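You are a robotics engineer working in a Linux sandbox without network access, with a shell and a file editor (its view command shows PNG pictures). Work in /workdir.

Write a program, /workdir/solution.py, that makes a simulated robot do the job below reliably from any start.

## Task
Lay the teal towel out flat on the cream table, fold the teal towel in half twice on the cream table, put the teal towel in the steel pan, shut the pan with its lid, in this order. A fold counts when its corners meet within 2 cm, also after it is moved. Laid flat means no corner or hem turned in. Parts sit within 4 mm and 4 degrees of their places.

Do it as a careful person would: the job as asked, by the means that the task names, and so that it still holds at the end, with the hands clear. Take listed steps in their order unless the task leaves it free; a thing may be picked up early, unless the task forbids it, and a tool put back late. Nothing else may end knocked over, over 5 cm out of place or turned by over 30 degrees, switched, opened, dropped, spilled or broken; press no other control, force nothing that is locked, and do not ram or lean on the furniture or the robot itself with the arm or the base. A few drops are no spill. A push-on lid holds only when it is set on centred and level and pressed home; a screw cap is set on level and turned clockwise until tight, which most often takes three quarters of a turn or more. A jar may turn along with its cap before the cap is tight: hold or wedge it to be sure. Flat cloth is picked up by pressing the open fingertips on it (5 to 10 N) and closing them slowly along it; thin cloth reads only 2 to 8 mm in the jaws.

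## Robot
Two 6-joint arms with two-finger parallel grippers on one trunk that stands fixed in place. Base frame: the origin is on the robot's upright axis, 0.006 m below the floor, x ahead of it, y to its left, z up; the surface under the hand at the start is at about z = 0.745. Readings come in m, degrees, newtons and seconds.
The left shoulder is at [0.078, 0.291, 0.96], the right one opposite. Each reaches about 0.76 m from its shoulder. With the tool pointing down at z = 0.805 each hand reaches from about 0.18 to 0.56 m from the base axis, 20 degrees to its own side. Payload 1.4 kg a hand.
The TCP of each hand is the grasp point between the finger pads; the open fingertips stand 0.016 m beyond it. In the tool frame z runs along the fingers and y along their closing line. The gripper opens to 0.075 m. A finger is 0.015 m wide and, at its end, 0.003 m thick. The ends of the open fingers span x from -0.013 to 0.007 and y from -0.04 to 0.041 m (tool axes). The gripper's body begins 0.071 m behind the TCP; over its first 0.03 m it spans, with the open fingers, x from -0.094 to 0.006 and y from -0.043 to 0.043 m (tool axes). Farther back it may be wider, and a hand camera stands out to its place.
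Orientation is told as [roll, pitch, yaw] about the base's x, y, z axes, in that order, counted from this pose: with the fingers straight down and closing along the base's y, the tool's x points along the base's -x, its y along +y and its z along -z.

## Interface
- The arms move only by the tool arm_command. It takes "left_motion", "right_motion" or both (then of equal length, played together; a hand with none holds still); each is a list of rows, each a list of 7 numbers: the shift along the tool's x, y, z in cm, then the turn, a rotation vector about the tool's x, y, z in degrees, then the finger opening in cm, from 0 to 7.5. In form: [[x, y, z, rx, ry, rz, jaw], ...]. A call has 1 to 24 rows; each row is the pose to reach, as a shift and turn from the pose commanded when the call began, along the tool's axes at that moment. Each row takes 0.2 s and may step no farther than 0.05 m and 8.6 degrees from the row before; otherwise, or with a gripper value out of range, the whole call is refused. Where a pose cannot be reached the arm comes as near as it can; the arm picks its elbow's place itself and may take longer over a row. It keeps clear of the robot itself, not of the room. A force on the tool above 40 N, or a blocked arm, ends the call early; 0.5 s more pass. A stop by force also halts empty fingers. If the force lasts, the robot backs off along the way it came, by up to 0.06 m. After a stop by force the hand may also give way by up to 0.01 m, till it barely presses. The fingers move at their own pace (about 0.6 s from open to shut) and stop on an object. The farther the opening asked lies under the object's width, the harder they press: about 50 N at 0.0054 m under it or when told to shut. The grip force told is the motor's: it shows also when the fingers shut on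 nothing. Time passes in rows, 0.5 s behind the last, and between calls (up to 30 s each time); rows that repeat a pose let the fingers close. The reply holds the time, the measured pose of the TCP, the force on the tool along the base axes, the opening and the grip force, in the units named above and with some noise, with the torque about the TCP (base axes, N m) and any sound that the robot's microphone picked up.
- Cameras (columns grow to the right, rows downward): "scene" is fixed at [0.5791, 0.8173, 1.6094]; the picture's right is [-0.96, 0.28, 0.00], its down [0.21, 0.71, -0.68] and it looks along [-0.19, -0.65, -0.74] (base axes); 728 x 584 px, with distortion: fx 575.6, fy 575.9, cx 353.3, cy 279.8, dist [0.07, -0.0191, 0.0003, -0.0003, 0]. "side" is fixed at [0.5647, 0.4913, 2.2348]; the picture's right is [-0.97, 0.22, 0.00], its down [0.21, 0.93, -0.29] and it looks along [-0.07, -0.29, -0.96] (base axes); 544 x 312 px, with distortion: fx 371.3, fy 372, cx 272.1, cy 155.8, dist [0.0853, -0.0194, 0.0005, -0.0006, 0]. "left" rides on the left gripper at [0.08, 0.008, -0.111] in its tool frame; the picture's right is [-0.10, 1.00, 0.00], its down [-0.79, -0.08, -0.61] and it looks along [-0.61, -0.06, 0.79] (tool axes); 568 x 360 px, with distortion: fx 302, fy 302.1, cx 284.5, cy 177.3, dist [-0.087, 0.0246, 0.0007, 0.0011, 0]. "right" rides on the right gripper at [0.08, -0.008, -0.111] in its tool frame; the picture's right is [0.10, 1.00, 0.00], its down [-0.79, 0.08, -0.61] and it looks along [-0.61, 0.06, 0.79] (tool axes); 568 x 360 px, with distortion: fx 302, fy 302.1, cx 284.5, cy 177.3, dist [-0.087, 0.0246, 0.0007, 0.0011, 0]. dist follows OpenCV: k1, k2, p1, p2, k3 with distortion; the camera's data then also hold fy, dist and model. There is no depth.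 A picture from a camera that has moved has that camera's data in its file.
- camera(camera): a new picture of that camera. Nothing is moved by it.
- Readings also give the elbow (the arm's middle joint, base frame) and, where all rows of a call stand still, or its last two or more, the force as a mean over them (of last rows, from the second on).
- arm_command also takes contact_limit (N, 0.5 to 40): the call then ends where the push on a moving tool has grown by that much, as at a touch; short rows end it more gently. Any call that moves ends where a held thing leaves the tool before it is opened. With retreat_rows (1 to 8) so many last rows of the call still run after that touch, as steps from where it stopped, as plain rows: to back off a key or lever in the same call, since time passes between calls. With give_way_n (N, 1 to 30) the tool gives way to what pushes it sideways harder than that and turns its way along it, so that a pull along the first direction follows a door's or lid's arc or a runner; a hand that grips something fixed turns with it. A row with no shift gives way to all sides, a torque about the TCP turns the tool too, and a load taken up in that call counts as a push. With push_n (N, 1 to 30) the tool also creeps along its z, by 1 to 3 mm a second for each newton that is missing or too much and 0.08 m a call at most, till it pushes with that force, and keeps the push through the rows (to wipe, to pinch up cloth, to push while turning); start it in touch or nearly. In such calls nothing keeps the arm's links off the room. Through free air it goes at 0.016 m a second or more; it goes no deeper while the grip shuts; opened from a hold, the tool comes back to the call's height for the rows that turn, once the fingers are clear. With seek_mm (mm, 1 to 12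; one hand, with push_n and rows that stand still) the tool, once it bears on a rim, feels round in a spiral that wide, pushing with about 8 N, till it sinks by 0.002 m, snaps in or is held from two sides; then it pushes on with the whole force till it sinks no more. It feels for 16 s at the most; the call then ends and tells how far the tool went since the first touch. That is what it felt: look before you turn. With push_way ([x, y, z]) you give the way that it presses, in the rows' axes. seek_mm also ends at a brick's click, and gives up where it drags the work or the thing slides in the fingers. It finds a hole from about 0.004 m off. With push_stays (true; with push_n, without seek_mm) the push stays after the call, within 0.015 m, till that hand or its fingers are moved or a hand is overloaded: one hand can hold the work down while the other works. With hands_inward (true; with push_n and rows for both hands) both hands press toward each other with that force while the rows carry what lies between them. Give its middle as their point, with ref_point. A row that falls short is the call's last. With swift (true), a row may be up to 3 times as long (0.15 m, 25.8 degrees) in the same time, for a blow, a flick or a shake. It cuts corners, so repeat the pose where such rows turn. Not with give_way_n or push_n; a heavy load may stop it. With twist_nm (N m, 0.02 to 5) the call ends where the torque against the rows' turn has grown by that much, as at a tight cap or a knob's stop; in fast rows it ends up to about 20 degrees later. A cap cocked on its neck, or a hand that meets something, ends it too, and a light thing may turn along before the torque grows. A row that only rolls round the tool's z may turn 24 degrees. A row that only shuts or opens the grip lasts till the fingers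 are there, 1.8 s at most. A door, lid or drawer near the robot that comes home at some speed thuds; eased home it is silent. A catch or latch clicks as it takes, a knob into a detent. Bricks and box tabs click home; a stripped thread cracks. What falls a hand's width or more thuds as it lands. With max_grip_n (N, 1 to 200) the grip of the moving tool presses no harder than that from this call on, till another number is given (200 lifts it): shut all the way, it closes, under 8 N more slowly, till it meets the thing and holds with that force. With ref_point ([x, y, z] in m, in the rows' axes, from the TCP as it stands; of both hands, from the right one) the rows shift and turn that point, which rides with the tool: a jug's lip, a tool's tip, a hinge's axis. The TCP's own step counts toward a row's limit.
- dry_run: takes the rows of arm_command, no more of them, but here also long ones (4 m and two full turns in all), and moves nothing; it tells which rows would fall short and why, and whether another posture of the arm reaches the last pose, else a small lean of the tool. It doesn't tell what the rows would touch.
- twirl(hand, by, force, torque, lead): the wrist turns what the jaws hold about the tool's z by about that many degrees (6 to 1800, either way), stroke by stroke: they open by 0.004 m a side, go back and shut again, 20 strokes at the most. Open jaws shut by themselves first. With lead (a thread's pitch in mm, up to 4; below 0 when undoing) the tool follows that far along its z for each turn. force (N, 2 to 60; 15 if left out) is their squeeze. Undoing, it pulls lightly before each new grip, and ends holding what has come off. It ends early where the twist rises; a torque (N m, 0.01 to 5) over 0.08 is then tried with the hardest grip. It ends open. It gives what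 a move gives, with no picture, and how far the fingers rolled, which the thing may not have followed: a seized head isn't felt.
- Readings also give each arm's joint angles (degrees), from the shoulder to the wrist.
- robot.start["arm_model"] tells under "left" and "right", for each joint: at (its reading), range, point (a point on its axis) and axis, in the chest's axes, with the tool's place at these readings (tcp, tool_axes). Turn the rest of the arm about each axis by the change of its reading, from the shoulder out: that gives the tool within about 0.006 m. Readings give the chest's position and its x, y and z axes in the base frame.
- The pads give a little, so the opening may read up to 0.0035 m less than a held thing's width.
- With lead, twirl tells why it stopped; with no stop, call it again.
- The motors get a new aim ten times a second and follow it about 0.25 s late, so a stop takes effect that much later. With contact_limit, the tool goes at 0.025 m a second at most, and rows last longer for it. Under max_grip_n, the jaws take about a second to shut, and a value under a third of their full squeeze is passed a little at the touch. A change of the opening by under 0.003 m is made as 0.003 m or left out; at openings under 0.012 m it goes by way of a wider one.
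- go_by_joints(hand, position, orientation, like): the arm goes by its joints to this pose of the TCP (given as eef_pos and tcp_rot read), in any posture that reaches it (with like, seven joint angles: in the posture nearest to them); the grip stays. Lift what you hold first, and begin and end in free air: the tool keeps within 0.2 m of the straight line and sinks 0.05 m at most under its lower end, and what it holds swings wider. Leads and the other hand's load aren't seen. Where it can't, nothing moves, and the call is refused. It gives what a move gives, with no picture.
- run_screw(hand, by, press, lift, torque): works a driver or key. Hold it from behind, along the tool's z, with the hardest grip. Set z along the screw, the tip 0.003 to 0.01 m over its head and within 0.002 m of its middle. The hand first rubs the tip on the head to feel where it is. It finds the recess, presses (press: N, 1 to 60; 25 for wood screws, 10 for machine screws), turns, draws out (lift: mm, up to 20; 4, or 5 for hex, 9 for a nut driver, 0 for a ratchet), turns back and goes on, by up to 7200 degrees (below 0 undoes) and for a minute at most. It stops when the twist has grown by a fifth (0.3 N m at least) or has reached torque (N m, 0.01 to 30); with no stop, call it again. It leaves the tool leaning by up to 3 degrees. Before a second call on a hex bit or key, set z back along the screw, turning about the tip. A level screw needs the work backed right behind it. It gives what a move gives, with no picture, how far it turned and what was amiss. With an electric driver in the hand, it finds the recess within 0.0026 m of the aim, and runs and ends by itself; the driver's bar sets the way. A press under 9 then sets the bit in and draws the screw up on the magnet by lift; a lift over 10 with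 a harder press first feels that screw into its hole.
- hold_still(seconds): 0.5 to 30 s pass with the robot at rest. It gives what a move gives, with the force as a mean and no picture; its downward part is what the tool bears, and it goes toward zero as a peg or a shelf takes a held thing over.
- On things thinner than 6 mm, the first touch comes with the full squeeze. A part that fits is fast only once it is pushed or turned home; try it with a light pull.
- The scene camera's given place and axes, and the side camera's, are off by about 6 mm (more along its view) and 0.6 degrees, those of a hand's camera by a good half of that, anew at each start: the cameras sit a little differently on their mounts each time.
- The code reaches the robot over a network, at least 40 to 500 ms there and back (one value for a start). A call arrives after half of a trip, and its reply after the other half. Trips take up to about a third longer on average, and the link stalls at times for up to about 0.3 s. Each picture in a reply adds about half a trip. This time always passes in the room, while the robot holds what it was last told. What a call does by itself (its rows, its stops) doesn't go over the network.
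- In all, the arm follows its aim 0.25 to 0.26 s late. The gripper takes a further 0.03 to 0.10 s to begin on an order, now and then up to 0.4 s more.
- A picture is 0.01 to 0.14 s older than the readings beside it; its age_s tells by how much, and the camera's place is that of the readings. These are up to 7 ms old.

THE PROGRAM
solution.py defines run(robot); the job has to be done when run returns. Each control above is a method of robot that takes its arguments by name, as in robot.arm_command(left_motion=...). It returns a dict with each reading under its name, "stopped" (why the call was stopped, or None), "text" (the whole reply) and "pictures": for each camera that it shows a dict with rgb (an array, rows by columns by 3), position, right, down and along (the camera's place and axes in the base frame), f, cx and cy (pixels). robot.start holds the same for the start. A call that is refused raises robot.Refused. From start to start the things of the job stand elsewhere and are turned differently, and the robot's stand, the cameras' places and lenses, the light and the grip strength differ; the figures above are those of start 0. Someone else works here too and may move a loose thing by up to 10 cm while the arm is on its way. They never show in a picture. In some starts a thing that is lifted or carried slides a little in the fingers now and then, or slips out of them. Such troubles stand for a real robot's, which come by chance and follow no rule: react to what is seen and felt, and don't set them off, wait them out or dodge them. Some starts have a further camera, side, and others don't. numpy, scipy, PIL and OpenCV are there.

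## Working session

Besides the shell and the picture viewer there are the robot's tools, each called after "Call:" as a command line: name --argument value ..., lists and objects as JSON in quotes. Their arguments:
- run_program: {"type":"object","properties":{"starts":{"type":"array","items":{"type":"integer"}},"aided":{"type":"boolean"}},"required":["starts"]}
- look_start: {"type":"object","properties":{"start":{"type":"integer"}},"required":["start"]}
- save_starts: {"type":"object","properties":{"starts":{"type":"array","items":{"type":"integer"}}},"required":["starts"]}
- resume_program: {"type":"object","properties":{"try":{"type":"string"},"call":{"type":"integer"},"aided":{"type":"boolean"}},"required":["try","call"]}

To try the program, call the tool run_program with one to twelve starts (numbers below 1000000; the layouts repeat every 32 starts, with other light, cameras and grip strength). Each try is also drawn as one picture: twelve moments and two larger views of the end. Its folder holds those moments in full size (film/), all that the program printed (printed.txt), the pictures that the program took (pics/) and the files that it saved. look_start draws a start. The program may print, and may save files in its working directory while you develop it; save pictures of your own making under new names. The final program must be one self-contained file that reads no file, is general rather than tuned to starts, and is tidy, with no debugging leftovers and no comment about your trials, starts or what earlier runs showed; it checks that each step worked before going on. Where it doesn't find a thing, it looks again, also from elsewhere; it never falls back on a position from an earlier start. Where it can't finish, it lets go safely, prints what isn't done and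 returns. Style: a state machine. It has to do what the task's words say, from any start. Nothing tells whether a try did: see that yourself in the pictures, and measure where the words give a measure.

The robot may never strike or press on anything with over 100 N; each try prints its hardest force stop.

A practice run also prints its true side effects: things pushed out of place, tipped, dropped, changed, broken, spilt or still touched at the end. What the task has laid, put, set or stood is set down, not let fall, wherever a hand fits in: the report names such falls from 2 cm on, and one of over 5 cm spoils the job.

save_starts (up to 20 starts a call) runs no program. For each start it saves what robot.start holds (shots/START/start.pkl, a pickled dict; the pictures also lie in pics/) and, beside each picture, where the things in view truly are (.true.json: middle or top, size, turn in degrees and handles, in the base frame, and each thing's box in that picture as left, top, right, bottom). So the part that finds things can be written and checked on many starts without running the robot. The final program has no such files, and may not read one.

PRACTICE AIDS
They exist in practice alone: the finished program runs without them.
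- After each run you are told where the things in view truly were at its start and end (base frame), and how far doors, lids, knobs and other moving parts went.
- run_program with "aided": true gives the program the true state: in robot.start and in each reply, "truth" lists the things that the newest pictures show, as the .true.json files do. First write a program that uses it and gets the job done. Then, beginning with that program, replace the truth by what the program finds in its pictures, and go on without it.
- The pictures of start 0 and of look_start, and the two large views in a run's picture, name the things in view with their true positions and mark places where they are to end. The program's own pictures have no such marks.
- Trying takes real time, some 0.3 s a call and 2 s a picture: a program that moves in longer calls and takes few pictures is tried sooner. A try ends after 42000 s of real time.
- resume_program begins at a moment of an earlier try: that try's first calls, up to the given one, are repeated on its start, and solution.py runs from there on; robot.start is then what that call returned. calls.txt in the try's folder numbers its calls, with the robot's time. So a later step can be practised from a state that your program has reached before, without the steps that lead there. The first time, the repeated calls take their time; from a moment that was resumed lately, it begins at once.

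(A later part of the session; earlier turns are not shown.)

Call:
run_program --starts '[33,34,35,36,37,38,39,40,41,42,43,44]' --aided true

```text
start 33: the program ran to its end; ended at 886 s after 450 calls; force stops 0; side effects: none; picture: runs/098_start33/film.png
truly, at the start (base frame, m): teal towel middle [0.364, 0.027, 0.769], its own corners [[0.459, 0.082, 0.754], [0.357, -0.034, 0.751], [0.39, 0.007, 0.811], [0.259, 0.131, 0.751]], 28% lying open; cream table top [0.472, 0.017, 0.748], turned -96.0 degrees; steel pan top [0.435, -0.306, 0.752], turned -156.0 degrees; steel pan middle [0.435, -0.306, 0.778], turned -156.0 degrees; clear pan lid middle [0.51, 0.393, 0.768], turned 53.0 degrees
truly, at the end (base frame, m): teal towel middle [0.419, -0.285, 0.764], its own corners [[0.312, -0.21, 0.77], [0.311, -0.218, 0.759], [0.316, -0.213, 0.755], [0.315, -0.217, 0.774]], 26% lying open; cream table top [0.472, 0.017, 0.748], turned -96.0 degrees; steel pan top [0.425, -0.296, 0.752], turned -154.0 degrees; steel pan middle [0.425, -0.296, 0.778], turned -154.0 degrees; clear pan lid middle [0.426, -0.294, 0.82], turned 26.0 degrees

start 34: the program ran to its end; ended at 1524 s after 843 calls; force stops 0; side effects: face towel is still touched; picture: runs/098_start34/film.png
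truly, at the start (base frame, m): teal towel middle [0.397, 0.07, 0.76], its own corners [[0.495, 0.107, 0.743], [0.384, -0.011, 0.741], [0.442, 0.024, 0.789], [0.316, 0.199, 0.741]], 26% lying open; cream table top [0.478, 0.038, 0.738], turned -87.0 degrees; steel pan top [0.319, -0.289, 0.742], turned -176.0 degrees; steel pan middle [0.319, -0.289, 0.768], turned -176.0 degrees; clear pan lid middle [0.394, 0.478, 0.758], turned 11.0 degrees
truly, at the end (base frame, m): teal towel middle [0.401, 0.323, 0.778], its own corners [[0.446, 0.114, 0.743], [0.356, 0.436, 0.752], [0.345, 0.478, 0.919], [0.365, 0.23, 0.741]], 32% lying open; cream table top [0.478, 0.038, 0.738], turned -87.0 degrees; steel pan top [0.319, -0.289, 0.742], turned -176.0 degrees; steel pan middle [0.319, -0.289, 0.768], turned -176.0 degrees; clear pan lid middle [0.394, 0.478, 0.758], turned 11.0 degrees

start 35: the program ran to its end; ended at 1501 s after 842 calls; force stops 0; side effects: face towel is still touched; picture: runs/098_start35/film.png
truly, at the start (base frame, m): teal towel middle [0.302, 0.071, 0.771], its own corners [[0.372, 0.149, 0.751], [0.316, -0.012, 0.75], [0.381, 0.042, 0.763], [0.17, 0.146, 0.75]], 24% lying open; cream table top [0.473, 0.071, 0.747], turned -84.0 degrees; steel pan top [0.464, -0.233, 0.751], turned -96.0 degrees; steel pan middle [0.464, -0.233, 0.777], turned -96.0 degrees; clear pan lid middle [0.3, 0.407, 0.767], turned 34.0 degrees
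truly, at the end (base frame, m): teal towel middle [0.406, 0.187, 0.934], its own corners [[0.431, 0.134, 0.75], [0.346, 0.133, 0.899], [0.348, 0.242, 1.102], [0.374, 0.209, 0.821]], 9% lying open; cream table top [0.473, 0.071, 0.747], turned -84.0 degrees; steel pan top [0.464, -0.233, 0.751], turned -96.0 degrees; steel pan middle [0.464, -0.233, 0.777], turned -96.0 degrees; clear pan lid middle [0.372, 0.559, 0.767], turned 93.0 degrees

start 36: the program ran to its end; ended at 1511 s after 845 calls; force stops 0; side effects: none; picture: runs/098_start36/film.png
truly, at the start (base frame, m): teal towel middle [0.469, 0.015, 0.769], its own corners [[0.56, 0.077, 0.754], [0.478, -0.063, 0.751], [0.489, -0.004, 0.821], [0.361, 0.116, 0.751]], 28% lying open; cream table top [0.522, 0.02, 0.748], turned -92.0 degrees; steel pan top [0.421, -0.308, 0.752], turned 27.0 degrees; steel pan middle [0.421, -0.308, 0.778], turned 27.0 degrees; clear pan lid middle [0.384, 0.387, 0.768], turned -109.0 degrees
truly, at the end (base frame, m): teal towel middle [0.512, 0.151, 0.751], its own corners [[0.657, -0.075, 0.751], [0.673, 0.366, 0.751], [0.38, 0.377, 0.752], [0.362, -0.064, 0.751]], 100% lying open; cream table top [0.522, 0.02, 0.748], turned -92.0 degrees; steel pan top [0.421, -0.308, 0.752], turned 27.0 degrees; steel pan middle [0.421, -0.308, 0.778], turned 27.0 degrees; clear pan lid middle [0.356, 0.531, 0.768], turned -95.0 degrees

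start 37: the program ran to its end; ended at 1508 s after 913 calls; force stops 0; side effects: none; picture: runs/098_start37/film.png
truly, at the start (base frame, m): teal towel middle [0.39, -0.049, 0.767], its own corners [[0.485, 0.003, 0.75], [0.389, -0.13, 0.748], [0.431, -0.076, 0.803], [0.293, 0.061, 0.748]], 26% lying open; cream table top [0.492, -0.074, 0.745], turned -100.0 degrees; steel pan top [0.372, -0.375, 0.749], turned -84.0 degrees; steel pan middle [0.372, -0.375, 0.775], turned -84.0 degrees; clear pan lid middle [0.555, 0.262, 0.765], turned 105.0 degrees
truly, at the end (base frame, m): teal towel middle [0.418, 0.043, 0.748], its own corners [[0.564, -0.176, 0.75], [0.53, 0.248, 0.748], [0.265, 0.259, 0.756], [0.272, -0.175, 0.751]], 97% lying open; cream table top [0.492, -0.074, 0.745], turned -100.0 degrees; steel pan top [0.372, -0.375, 0.749], turned -84.0 degrees; steel pan middle [0.372, -0.375, 0.775], turned -84.0 degrees; clear pan lid middle [0.397, 0.453, 0.765], turned 90.0 degrees

start 38: the program ran to its end; ended at 1503 s after 795 calls; force stops 0; side effects: face towel is still touched; picture: runs/098_start38/film.png
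truly, at the start (base frame, m): teal towel middle [0.446, 0.102, 0.767], its own corners [[0.539, 0.165, 0.751], [0.473, 0.026, 0.757], [0.47, 0.082, 0.809], [0.335, 0.195, 0.748]], 26% lying open; cream table top [0.537, 0.115, 0.745], turned -87.0 degrees; steel pan top [0.464, -0.326, 0.749], turned 12.0 degrees; steel pan middle [0.464, -0.326, 0.775], turned 12.0 degrees; clear pan lid middle [0.502, 0.563, 0.765], turned -61.0 degrees
truly, at the end (base frame, m): teal towel middle [0.378, 0.27, 0.76], its own corners [[0.372, 0.398, 0.753], [0.432, 0.096, 0.763], [0.401, 0.111, 0.747], [0.306, 0.378, 0.748]], 30% lying open; cream table top [0.537, 0.115, 0.745], turned -87.0 degrees; steel pan top [0.464, -0.326, 0.749], turned 12.0 degrees; steel pan middle [0.464, -0.326, 0.775], turned 12.0 degrees; clear pan lid middle [0.368, 0.603, 0.765], turned -83.0 degrees

start 39: the program ran to its end; ended at 1501 s after 900 calls; force stops 0; side effects: face towel is still touched; picture: runs/098_start39/film.png
truly, at the start (base frame, m): teal towel middle [0.386, -0.153, 0.761], its own corners [[0.486, -0.11, 0.746], [0.371, -0.227, 0.743], [0.387, -0.162, 0.804], [0.295, -0.033, 0.743]], 29% lying open; cream table top [0.479, -0.13, 0.74], turned -104.0 degrees; steel pan top [0.417, -0.47, 0.744], turned 159.0 degrees; steel pan middle [0.417, -0.47, 0.77], turned 159.0 degrees; clear pan lid middle [0.438, 0.25, 0.76], turned 63.0 degrees
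truly, at the end (base frame, m): teal towel middle [0.508, -0.002, 0.753], its own corners [[0.517, 0.237, 0.748], [0.508, -0.154, 0.745], [0.44, -0.238, 0.746], [0.353, 0.18, 0.755]], 63% lying open; cream table top [0.479, -0.13, 0.74], turned -104.0 degrees; steel pan top [0.417, -0.47, 0.744], turned 159.0 degrees; steel pan middle [0.417, -0.47, 0.77], turned 159.0 degrees; clear pan lid middle [0.432, 0.392, 0.76], turned 77.0 degrees

start 40: the program ran to its end; ended at 1522 s after 799 calls; force stops 0; side effects: face towel is still touched; picture: runs/098_start40/film.png
truly, at the start (base frame, m): teal towel middle [0.359, 0.004, 0.766], its own corners [[0.449, 0.057, 0.747], [0.354, -0.08, 0.746], [0.424, -0.041, 0.769], [0.253, 0.111, 0.746]], 25% lying open; cream table top [0.524, 0.01, 0.743], turned -84.0 degrees; steel pan top [0.532, -0.296, 0.747], turned 1.0 degrees; steel pan middle [0.532, -0.296, 0.773], turned 1.0 degrees; clear pan lid middle [0.536, 0.352, 0.763], turned 111.0 degrees
truly, at the end (base frame, m): teal towel middle [0.519, 0.11, 0.752], its own corners [[0.562, -0.145, 0.8], [0.382, 0.205, 0.778], [0.579, 0.373, 0.767], [0.366, 0.022, 0.75]], 56% lying open; cream table top [0.524, 0.01, 0.743], turned -84.0 degrees; steel pan top [0.532, -0.296, 0.747], turned 1.0 degrees; steel pan middle [0.532, -0.296, 0.773], turned 1.0 degrees; clear pan lid middle [0.474, 0.528, 0.763], turned 95.0 degrees

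start 41: the program ran to its end; ended at 909 s after 466 calls; force stops 0; side effects: none; picture: runs/098_start41/film.png
truly, at the start (base frame, m): teal towel middle [0.384, 0.045, 0.77], its own corners [[0.445, 0.128, 0.75], [0.415, -0.034, 0.75], [0.458, 0.027, 0.783], [0.246, 0.106, 0.75]], 25% lying open; cream table top [0.485, 0.07, 0.747], turned -93.0 degrees; steel pan top [0.456, -0.321, 0.751], turned -111.0 degrees; steel pan middle [0.456, -0.321, 0.777], turned -111.0 degrees; clear pan lid middle [0.413, 0.456, 0.767], turned 174.0 degrees
truly, at the end (base frame, m): teal towel middle [0.458, -0.32, 0.764], its own corners [[0.339, -0.351, 0.776], [0.341, -0.347, 0.754], [0.337, -0.348, 0.761], [0.329, -0.351, 0.768]], 26% lying open; cream table top [0.485, 0.07, 0.747], turned -93.0 degrees; steel pan top [0.463, -0.327, 0.751], turned -114.0 degrees; steel pan middle [0.463, -0.327, 0.777], turned -114.0 degrees; clear pan lid middle [0.462, -0.326, 0.819], turned -114.0 degrees

start 42: the program ran to its end; ended at 1500 s after 877 calls; force stops 0; side effects: none; picture: runs/098_start42/film.png
truly, at the start (base frame, m): teal towel middle [0.51, 0.039, 0.771], its own corners [[0.606, 0.085, 0.752], [0.495, -0.044, 0.751], [0.572, -0.013, 0.772], [0.417, 0.159, 0.751]], 25% lying open; cream table top [0.615, 0.056, 0.748], turned -96.0 degrees; steel pan top [0.453, -0.368, 0.752], turned -48.0 degrees; steel pan middle [0.453, -0.368, 0.778], turned -48.0 degrees; clear pan lid middle [0.645, 0.416, 0.768], turned -63.0 degrees
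truly, at the end (base frame, m): teal towel middle [0.477, 0.107, 0.751], its own corners [[0.349, 0.346, 0.751], [0.313, -0.098, 0.757], [0.608, -0.128, 0.755], [0.624, 0.305, 0.751]], 100% lying open; cream table top [0.615, 0.056, 0.748], turned -96.0 degrees; steel pan top [0.453, -0.368, 0.752], turned -48.0 degrees; steel pan middle [0.453, -0.368, 0.778], turned -48.0 degrees; clear pan lid middle [0.484, 0.559, 0.768], turned -93.0 degrees

start 43: the program ran to its end; ended at 1538 s after 955 calls; force stops 0; side effects: none; picture: runs/098_start43/film.png
truly, at the start (base frame, m): teal towel middle [0.391, -0.135, 0.767], its own corners [[0.479, -0.072, 0.751], [0.402, -0.22, 0.748], [0.45, -0.175, 0.788], [0.278, -0.04, 0.748]], 26% lying open; cream table top [0.468, -0.144, 0.745], turned -99.0 degrees; steel pan top [0.409, -0.467, 0.749], turned 40.0 degrees; steel pan middle [0.409, -0.467, 0.775], turned 40.0 degrees; clear pan lid middle [0.476, 0.196, 0.765], turned -138.0 degrees
truly, at the end (base frame, m): teal towel middle [0.39, -0.042, 0.751], its own corners [[0.452, 0.181, 0.757], [0.45, -0.264, 0.754], [0.451, -0.266, 0.748], [0.46, 0.181, 0.748]], 52% lying open; cream table top [0.468, -0.144, 0.745], turned -99.0 degrees; steel pan top [0.409, -0.467, 0.749], turned 40.0 degrees; steel pan middle [0.409, -0.467, 0.775], turned 40.0 degrees; clear pan lid middle [0.375, 0.364, 0.765], turned -92.0 degrees

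start 44: the program ran to its end; ended at 1501 s after 851 calls; force stops 0; side effects: face towel is still touched; picture: runs/098_start44/film.png
truly, at the start (base frame, m): teal towel middle [0.359, 0.009, 0.752], its own corners [[0.448, 0.074, 0.738], [0.373, -0.072, 0.734], [0.388, -0.008, 0.798], [0.244, 0.102, 0.734]], 28% lying open; cream table top [0.509, 0.016, 0.731], turned -89.0 degrees; steel pan top [0.5, -0.321, 0.735], turned -63.0 degrees; steel pan middle [0.5, -0.321, 0.761], turned -63.0 degrees; clear pan lid middle [0.411, 0.368, 0.751], turned 151.0 degrees
truly, at the end (base frame, m): teal towel middle [0.391, 0.119, 0.881], its own corners [[0.342, -0.008, 0.734], [0.443, 0.201, 0.862], [0.341, 0.193, 1.084], [0.386, 0.129, 0.737]], 16% lying open; cream table top [0.509, 0.016, 0.731], turned -89.0 degrees; steel pan top [0.5, -0.321, 0.735], turned -63.0 degrees; steel pan middle [0.5, -0.321, 0.761], turned -63.0 degrees; clear pan lid middle [0.417, 0.526, 0.751], turned 92.0 degrees
```

```bash
cd /workdir; python3 dev/brief.py 098
```

```text
33: cal cs cs I(0.28) G t t S.51 flap L@152.38 I(1.0) F1@169 I(4,7) F2@206<2,11>o3.8d14<1,4> I(11) cf<14n4l4c10/11> stow@250 drago15.7(19)(12) I(12) cf<14n6l9c8/12> stow@281o19.5(14)(8) cp(8)<9n6l-c8/8> fetch_lid fetch_lid shut_pan@333 !347:shut free_lid fetch_lid shut_pan@362 check_lid [1, 2, 42] 0.0 tilt 0 GAP 8
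34: cal cs I(0.26) G t t S.37 h t t S.38 h t S.42 !264:stretch cs I(0.32) G t S.51 flap !341:grip_pose cs I(0.31) G t S.51 flap L@437.38 I(0.92) sm I(0.95) hem !479:grip_pose cs I(0.95) hem !503:grip_pose cs I(0.95) G t S.44 h t t S.41 h t t S.4 !704:stretch cs I(0.25) G t t S.45 h t
35: cal cs cs I(0.24) G t t S.41 h t S.42 h t S.48 flap L@252.39 I(1.0) sm I(1.0) hem L@310.38 I(1.0) sm I(1.0) F1@336 I(1,-5) F2@375<6,1>o4.0d12<1,3> I(14) cf<15n5l5c6/14> stow@418 drago14.7(15)(17) I(17) cf<18n2l2c5/17> I(17) G t t S.49 flap L@560.38 I(1.0) F1@578 I(2,8) F2@616<2,1>o4.2d10<1,No> I(15) cf<25n10l10c16/15> I(15) G t t S.48 flap !748:corner cs I(0.32) G t t S.44 h
36: cal cs cs I(0.28) G t t S.47 flap L@151.36 I(0.85) hem L@190.37 I(0.92) sm I(0.93) hem L@241.37 I(1.0) sm I(1.0) F1@266 I(-3,0) F2@304<3,2>o5.2d19<4,No> I(29) cf<14n8l2c9/29> stow@345 drago9.6(20)o6.4(19)o11.2(31) !390:take I(29) G t t S.40 h t S.47 flap L@529.29 !532:lay_out cs I(0.32) G t t S.51 flap !652:corner cs I(0.29) G t t S.51 flap L@765.36 I(0.87) sm I(0.96) hem L@830.37 I(1.0)
37: cal cs cs I(0.26) G t t S.47 flap L@182 !183:guide cs I(0.3) G t t S.48 flap L@317.37 I(1.0) F1@334 I(-3,-5) F2@370<2,3>o14.0 !390:take_end I(-3,-4) G t S.51 flap L@470.37 I(1.0) F1@487 I(-9,0) F2@523<4,1>o4.2d10<2,0> I(18) cf<16n1l2c10/18> stow@567o11.8(17) !591:lay cs I(0.35) G t t S.42 h t t S.41 h t S.41 !786:stretch cs I(0.3) G t t S.51 flap L@897.36 I(0.97)
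38: cal cs cs I(0.26) G t t S.48 flap L@160.36 I(0.96) sm I(1.0) F1@185 I(8,0) F2@222<1,3>o4.7d27 !246:fold_again I(9,8) unf L@283.38 I(1.0) F1@299 I(6,-5) F2@337<7,8>o4.3d12<7,No> I(17) cf<13n4l-c35/17> I(17) G t t S.33 h t S.43 h t S.50 flap L@548.36 I(0.96) hem L@618.37 I(1.0) F1@635 I(-3,2) F2@673<4,3>o4.7d27 !697:fold_again I(-1,1) unf L@731.38 I(0.59) G t
39: cal cs cs I(0.29) G t t t S.45 h t S.52 flap L@239.37 I(1.0) F1@255 I(3,-3) F2@290<2,1>o2.8 !310:take_end I(3,-3) unf L@348.38 I(1.0) F1@364 I(-3,4) F2@401<3,0>o3.8d9<1,7> I(18) cf<23n7l7c30/18> I(18) G t t S.41 h t S.40 h t S.52 flap L@643.38 I(1.0) F1@659 I(-6,9) F2@694<1,9>o4.3d12<18,2> !723:pair_middle I(0,0) G t t S.39 h t S.42 h t S.46 flap
40: cal cs cs I(0.25) G t S.46 flap L@121.39 I(0.99) sm I(1.0) hem L@188.39 I(0.99) F1@206 I(8,8) F2@243<1,9>o4.4d13<1,12> I(18) cf<19n5l8c14/18> I(18) G t S.45 h t S.49 flap L@397.36 I(0.9) sm I(0.97) hem L@471.39 I(1.0) F1@488 I(-8,9) F2@527<11,10>o4.0d15<5,0> I(17) cf<18n4l1c7/17> stow@572 drago14.7(13)(15) I(15) cf<16n3l5c11/15> stow@604o18.4(9)(35) cp(35)<28n16l-c6/35> I(35) G t !660:guide cs I(0.25) G t t S.52 flap
41: cal cs cs I(0.25) G t t S.50 flap L@151.36 I(0.89) sm I(0.95) hem L@199.39 I(1.0) F1@216 I(1,9) F2@251<2,12>o4.2d13<1,3> I(14) cf<14n0l4c12/14> stow@296 drago15.0(9)(14) I(14) cf<15n1l6c5/14> stow@327o17.3(13)(14) cp(14)<15n1l-c13/14> fetch_lid fetch_lid shut_pan@379 check_lid [-1, 1, 42] 0.0 tilt 0 GAP 13
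42: cal cs cs I(0.25) G t t S.48 flap L@171.34 I(0.94) hem L@231.37 I(1.0) F1@247 I(8,-8) F2@283<8,3>o12.5 !303:take_end I(8,-6) unf L@340.38 I(1.0) F1@356 I(3,-6) F2@392<6,1>o4.1d13<7,3> I(40) cf<41n17l20c4/40> I(40) G t t S.51 flap L@539.38 I(1.0) F1@556 I(-3,13) F2@592<2,13>o16.5 !612:take_end I(-3,12) unf L@650.39 I(1.0) F1@667 I(0,8) F2@704<2,10>o15.7 !724:take_end I(0,8) unf L@761.39 I(0.62) G t S.51 flap L@858.36 I(0.99) sm
43: cal cs cs I(0.26) G t t S.45 h t S.51 flap L@186.38 I(1.0) F1@203 I(-3,12) F2@239<4,5>o3.8d8<2,11> I(50) cf<50n26l30c13/50> I(50) G t t S.51 flap L@388.38 I(1.0) F1@404 I(-4,11) F2@440<4,2>o3.8d10<2,10> I(43) cf<44n23l29c11/43> I(43) G t t S.49 flap L@594.40 I(0.67) G t t S.52 flap L@707 !708:guide cs I(0.36) G t t S.43 h t S.45 h t S.49 flap L@910.38 I(1.0) F1@926
44: cal cs cs I(0.28) G t t S.48 flap L@160.36 I(1.0) F1@175 I(11,4) F2@210<2,4>o3.9d13<13,No> I(13) cf<19n12l13c16/13> I(13) G t t S.52 flap L@357.36 I(0.92) hem L@425.39 I(1.0) F1@442 I(1,-13) F2@479<9,3>o4.2d13<11,3> I(13) cf<14n12l1c3/13> stow@524 drago13.7(13)(12) I(12) cf<39n0l1c8/12> I(12) G t t S.40 h t S.41 h t S.44 h t S.45 !759:stretch cs I(0.29) G t t S.45 h
```

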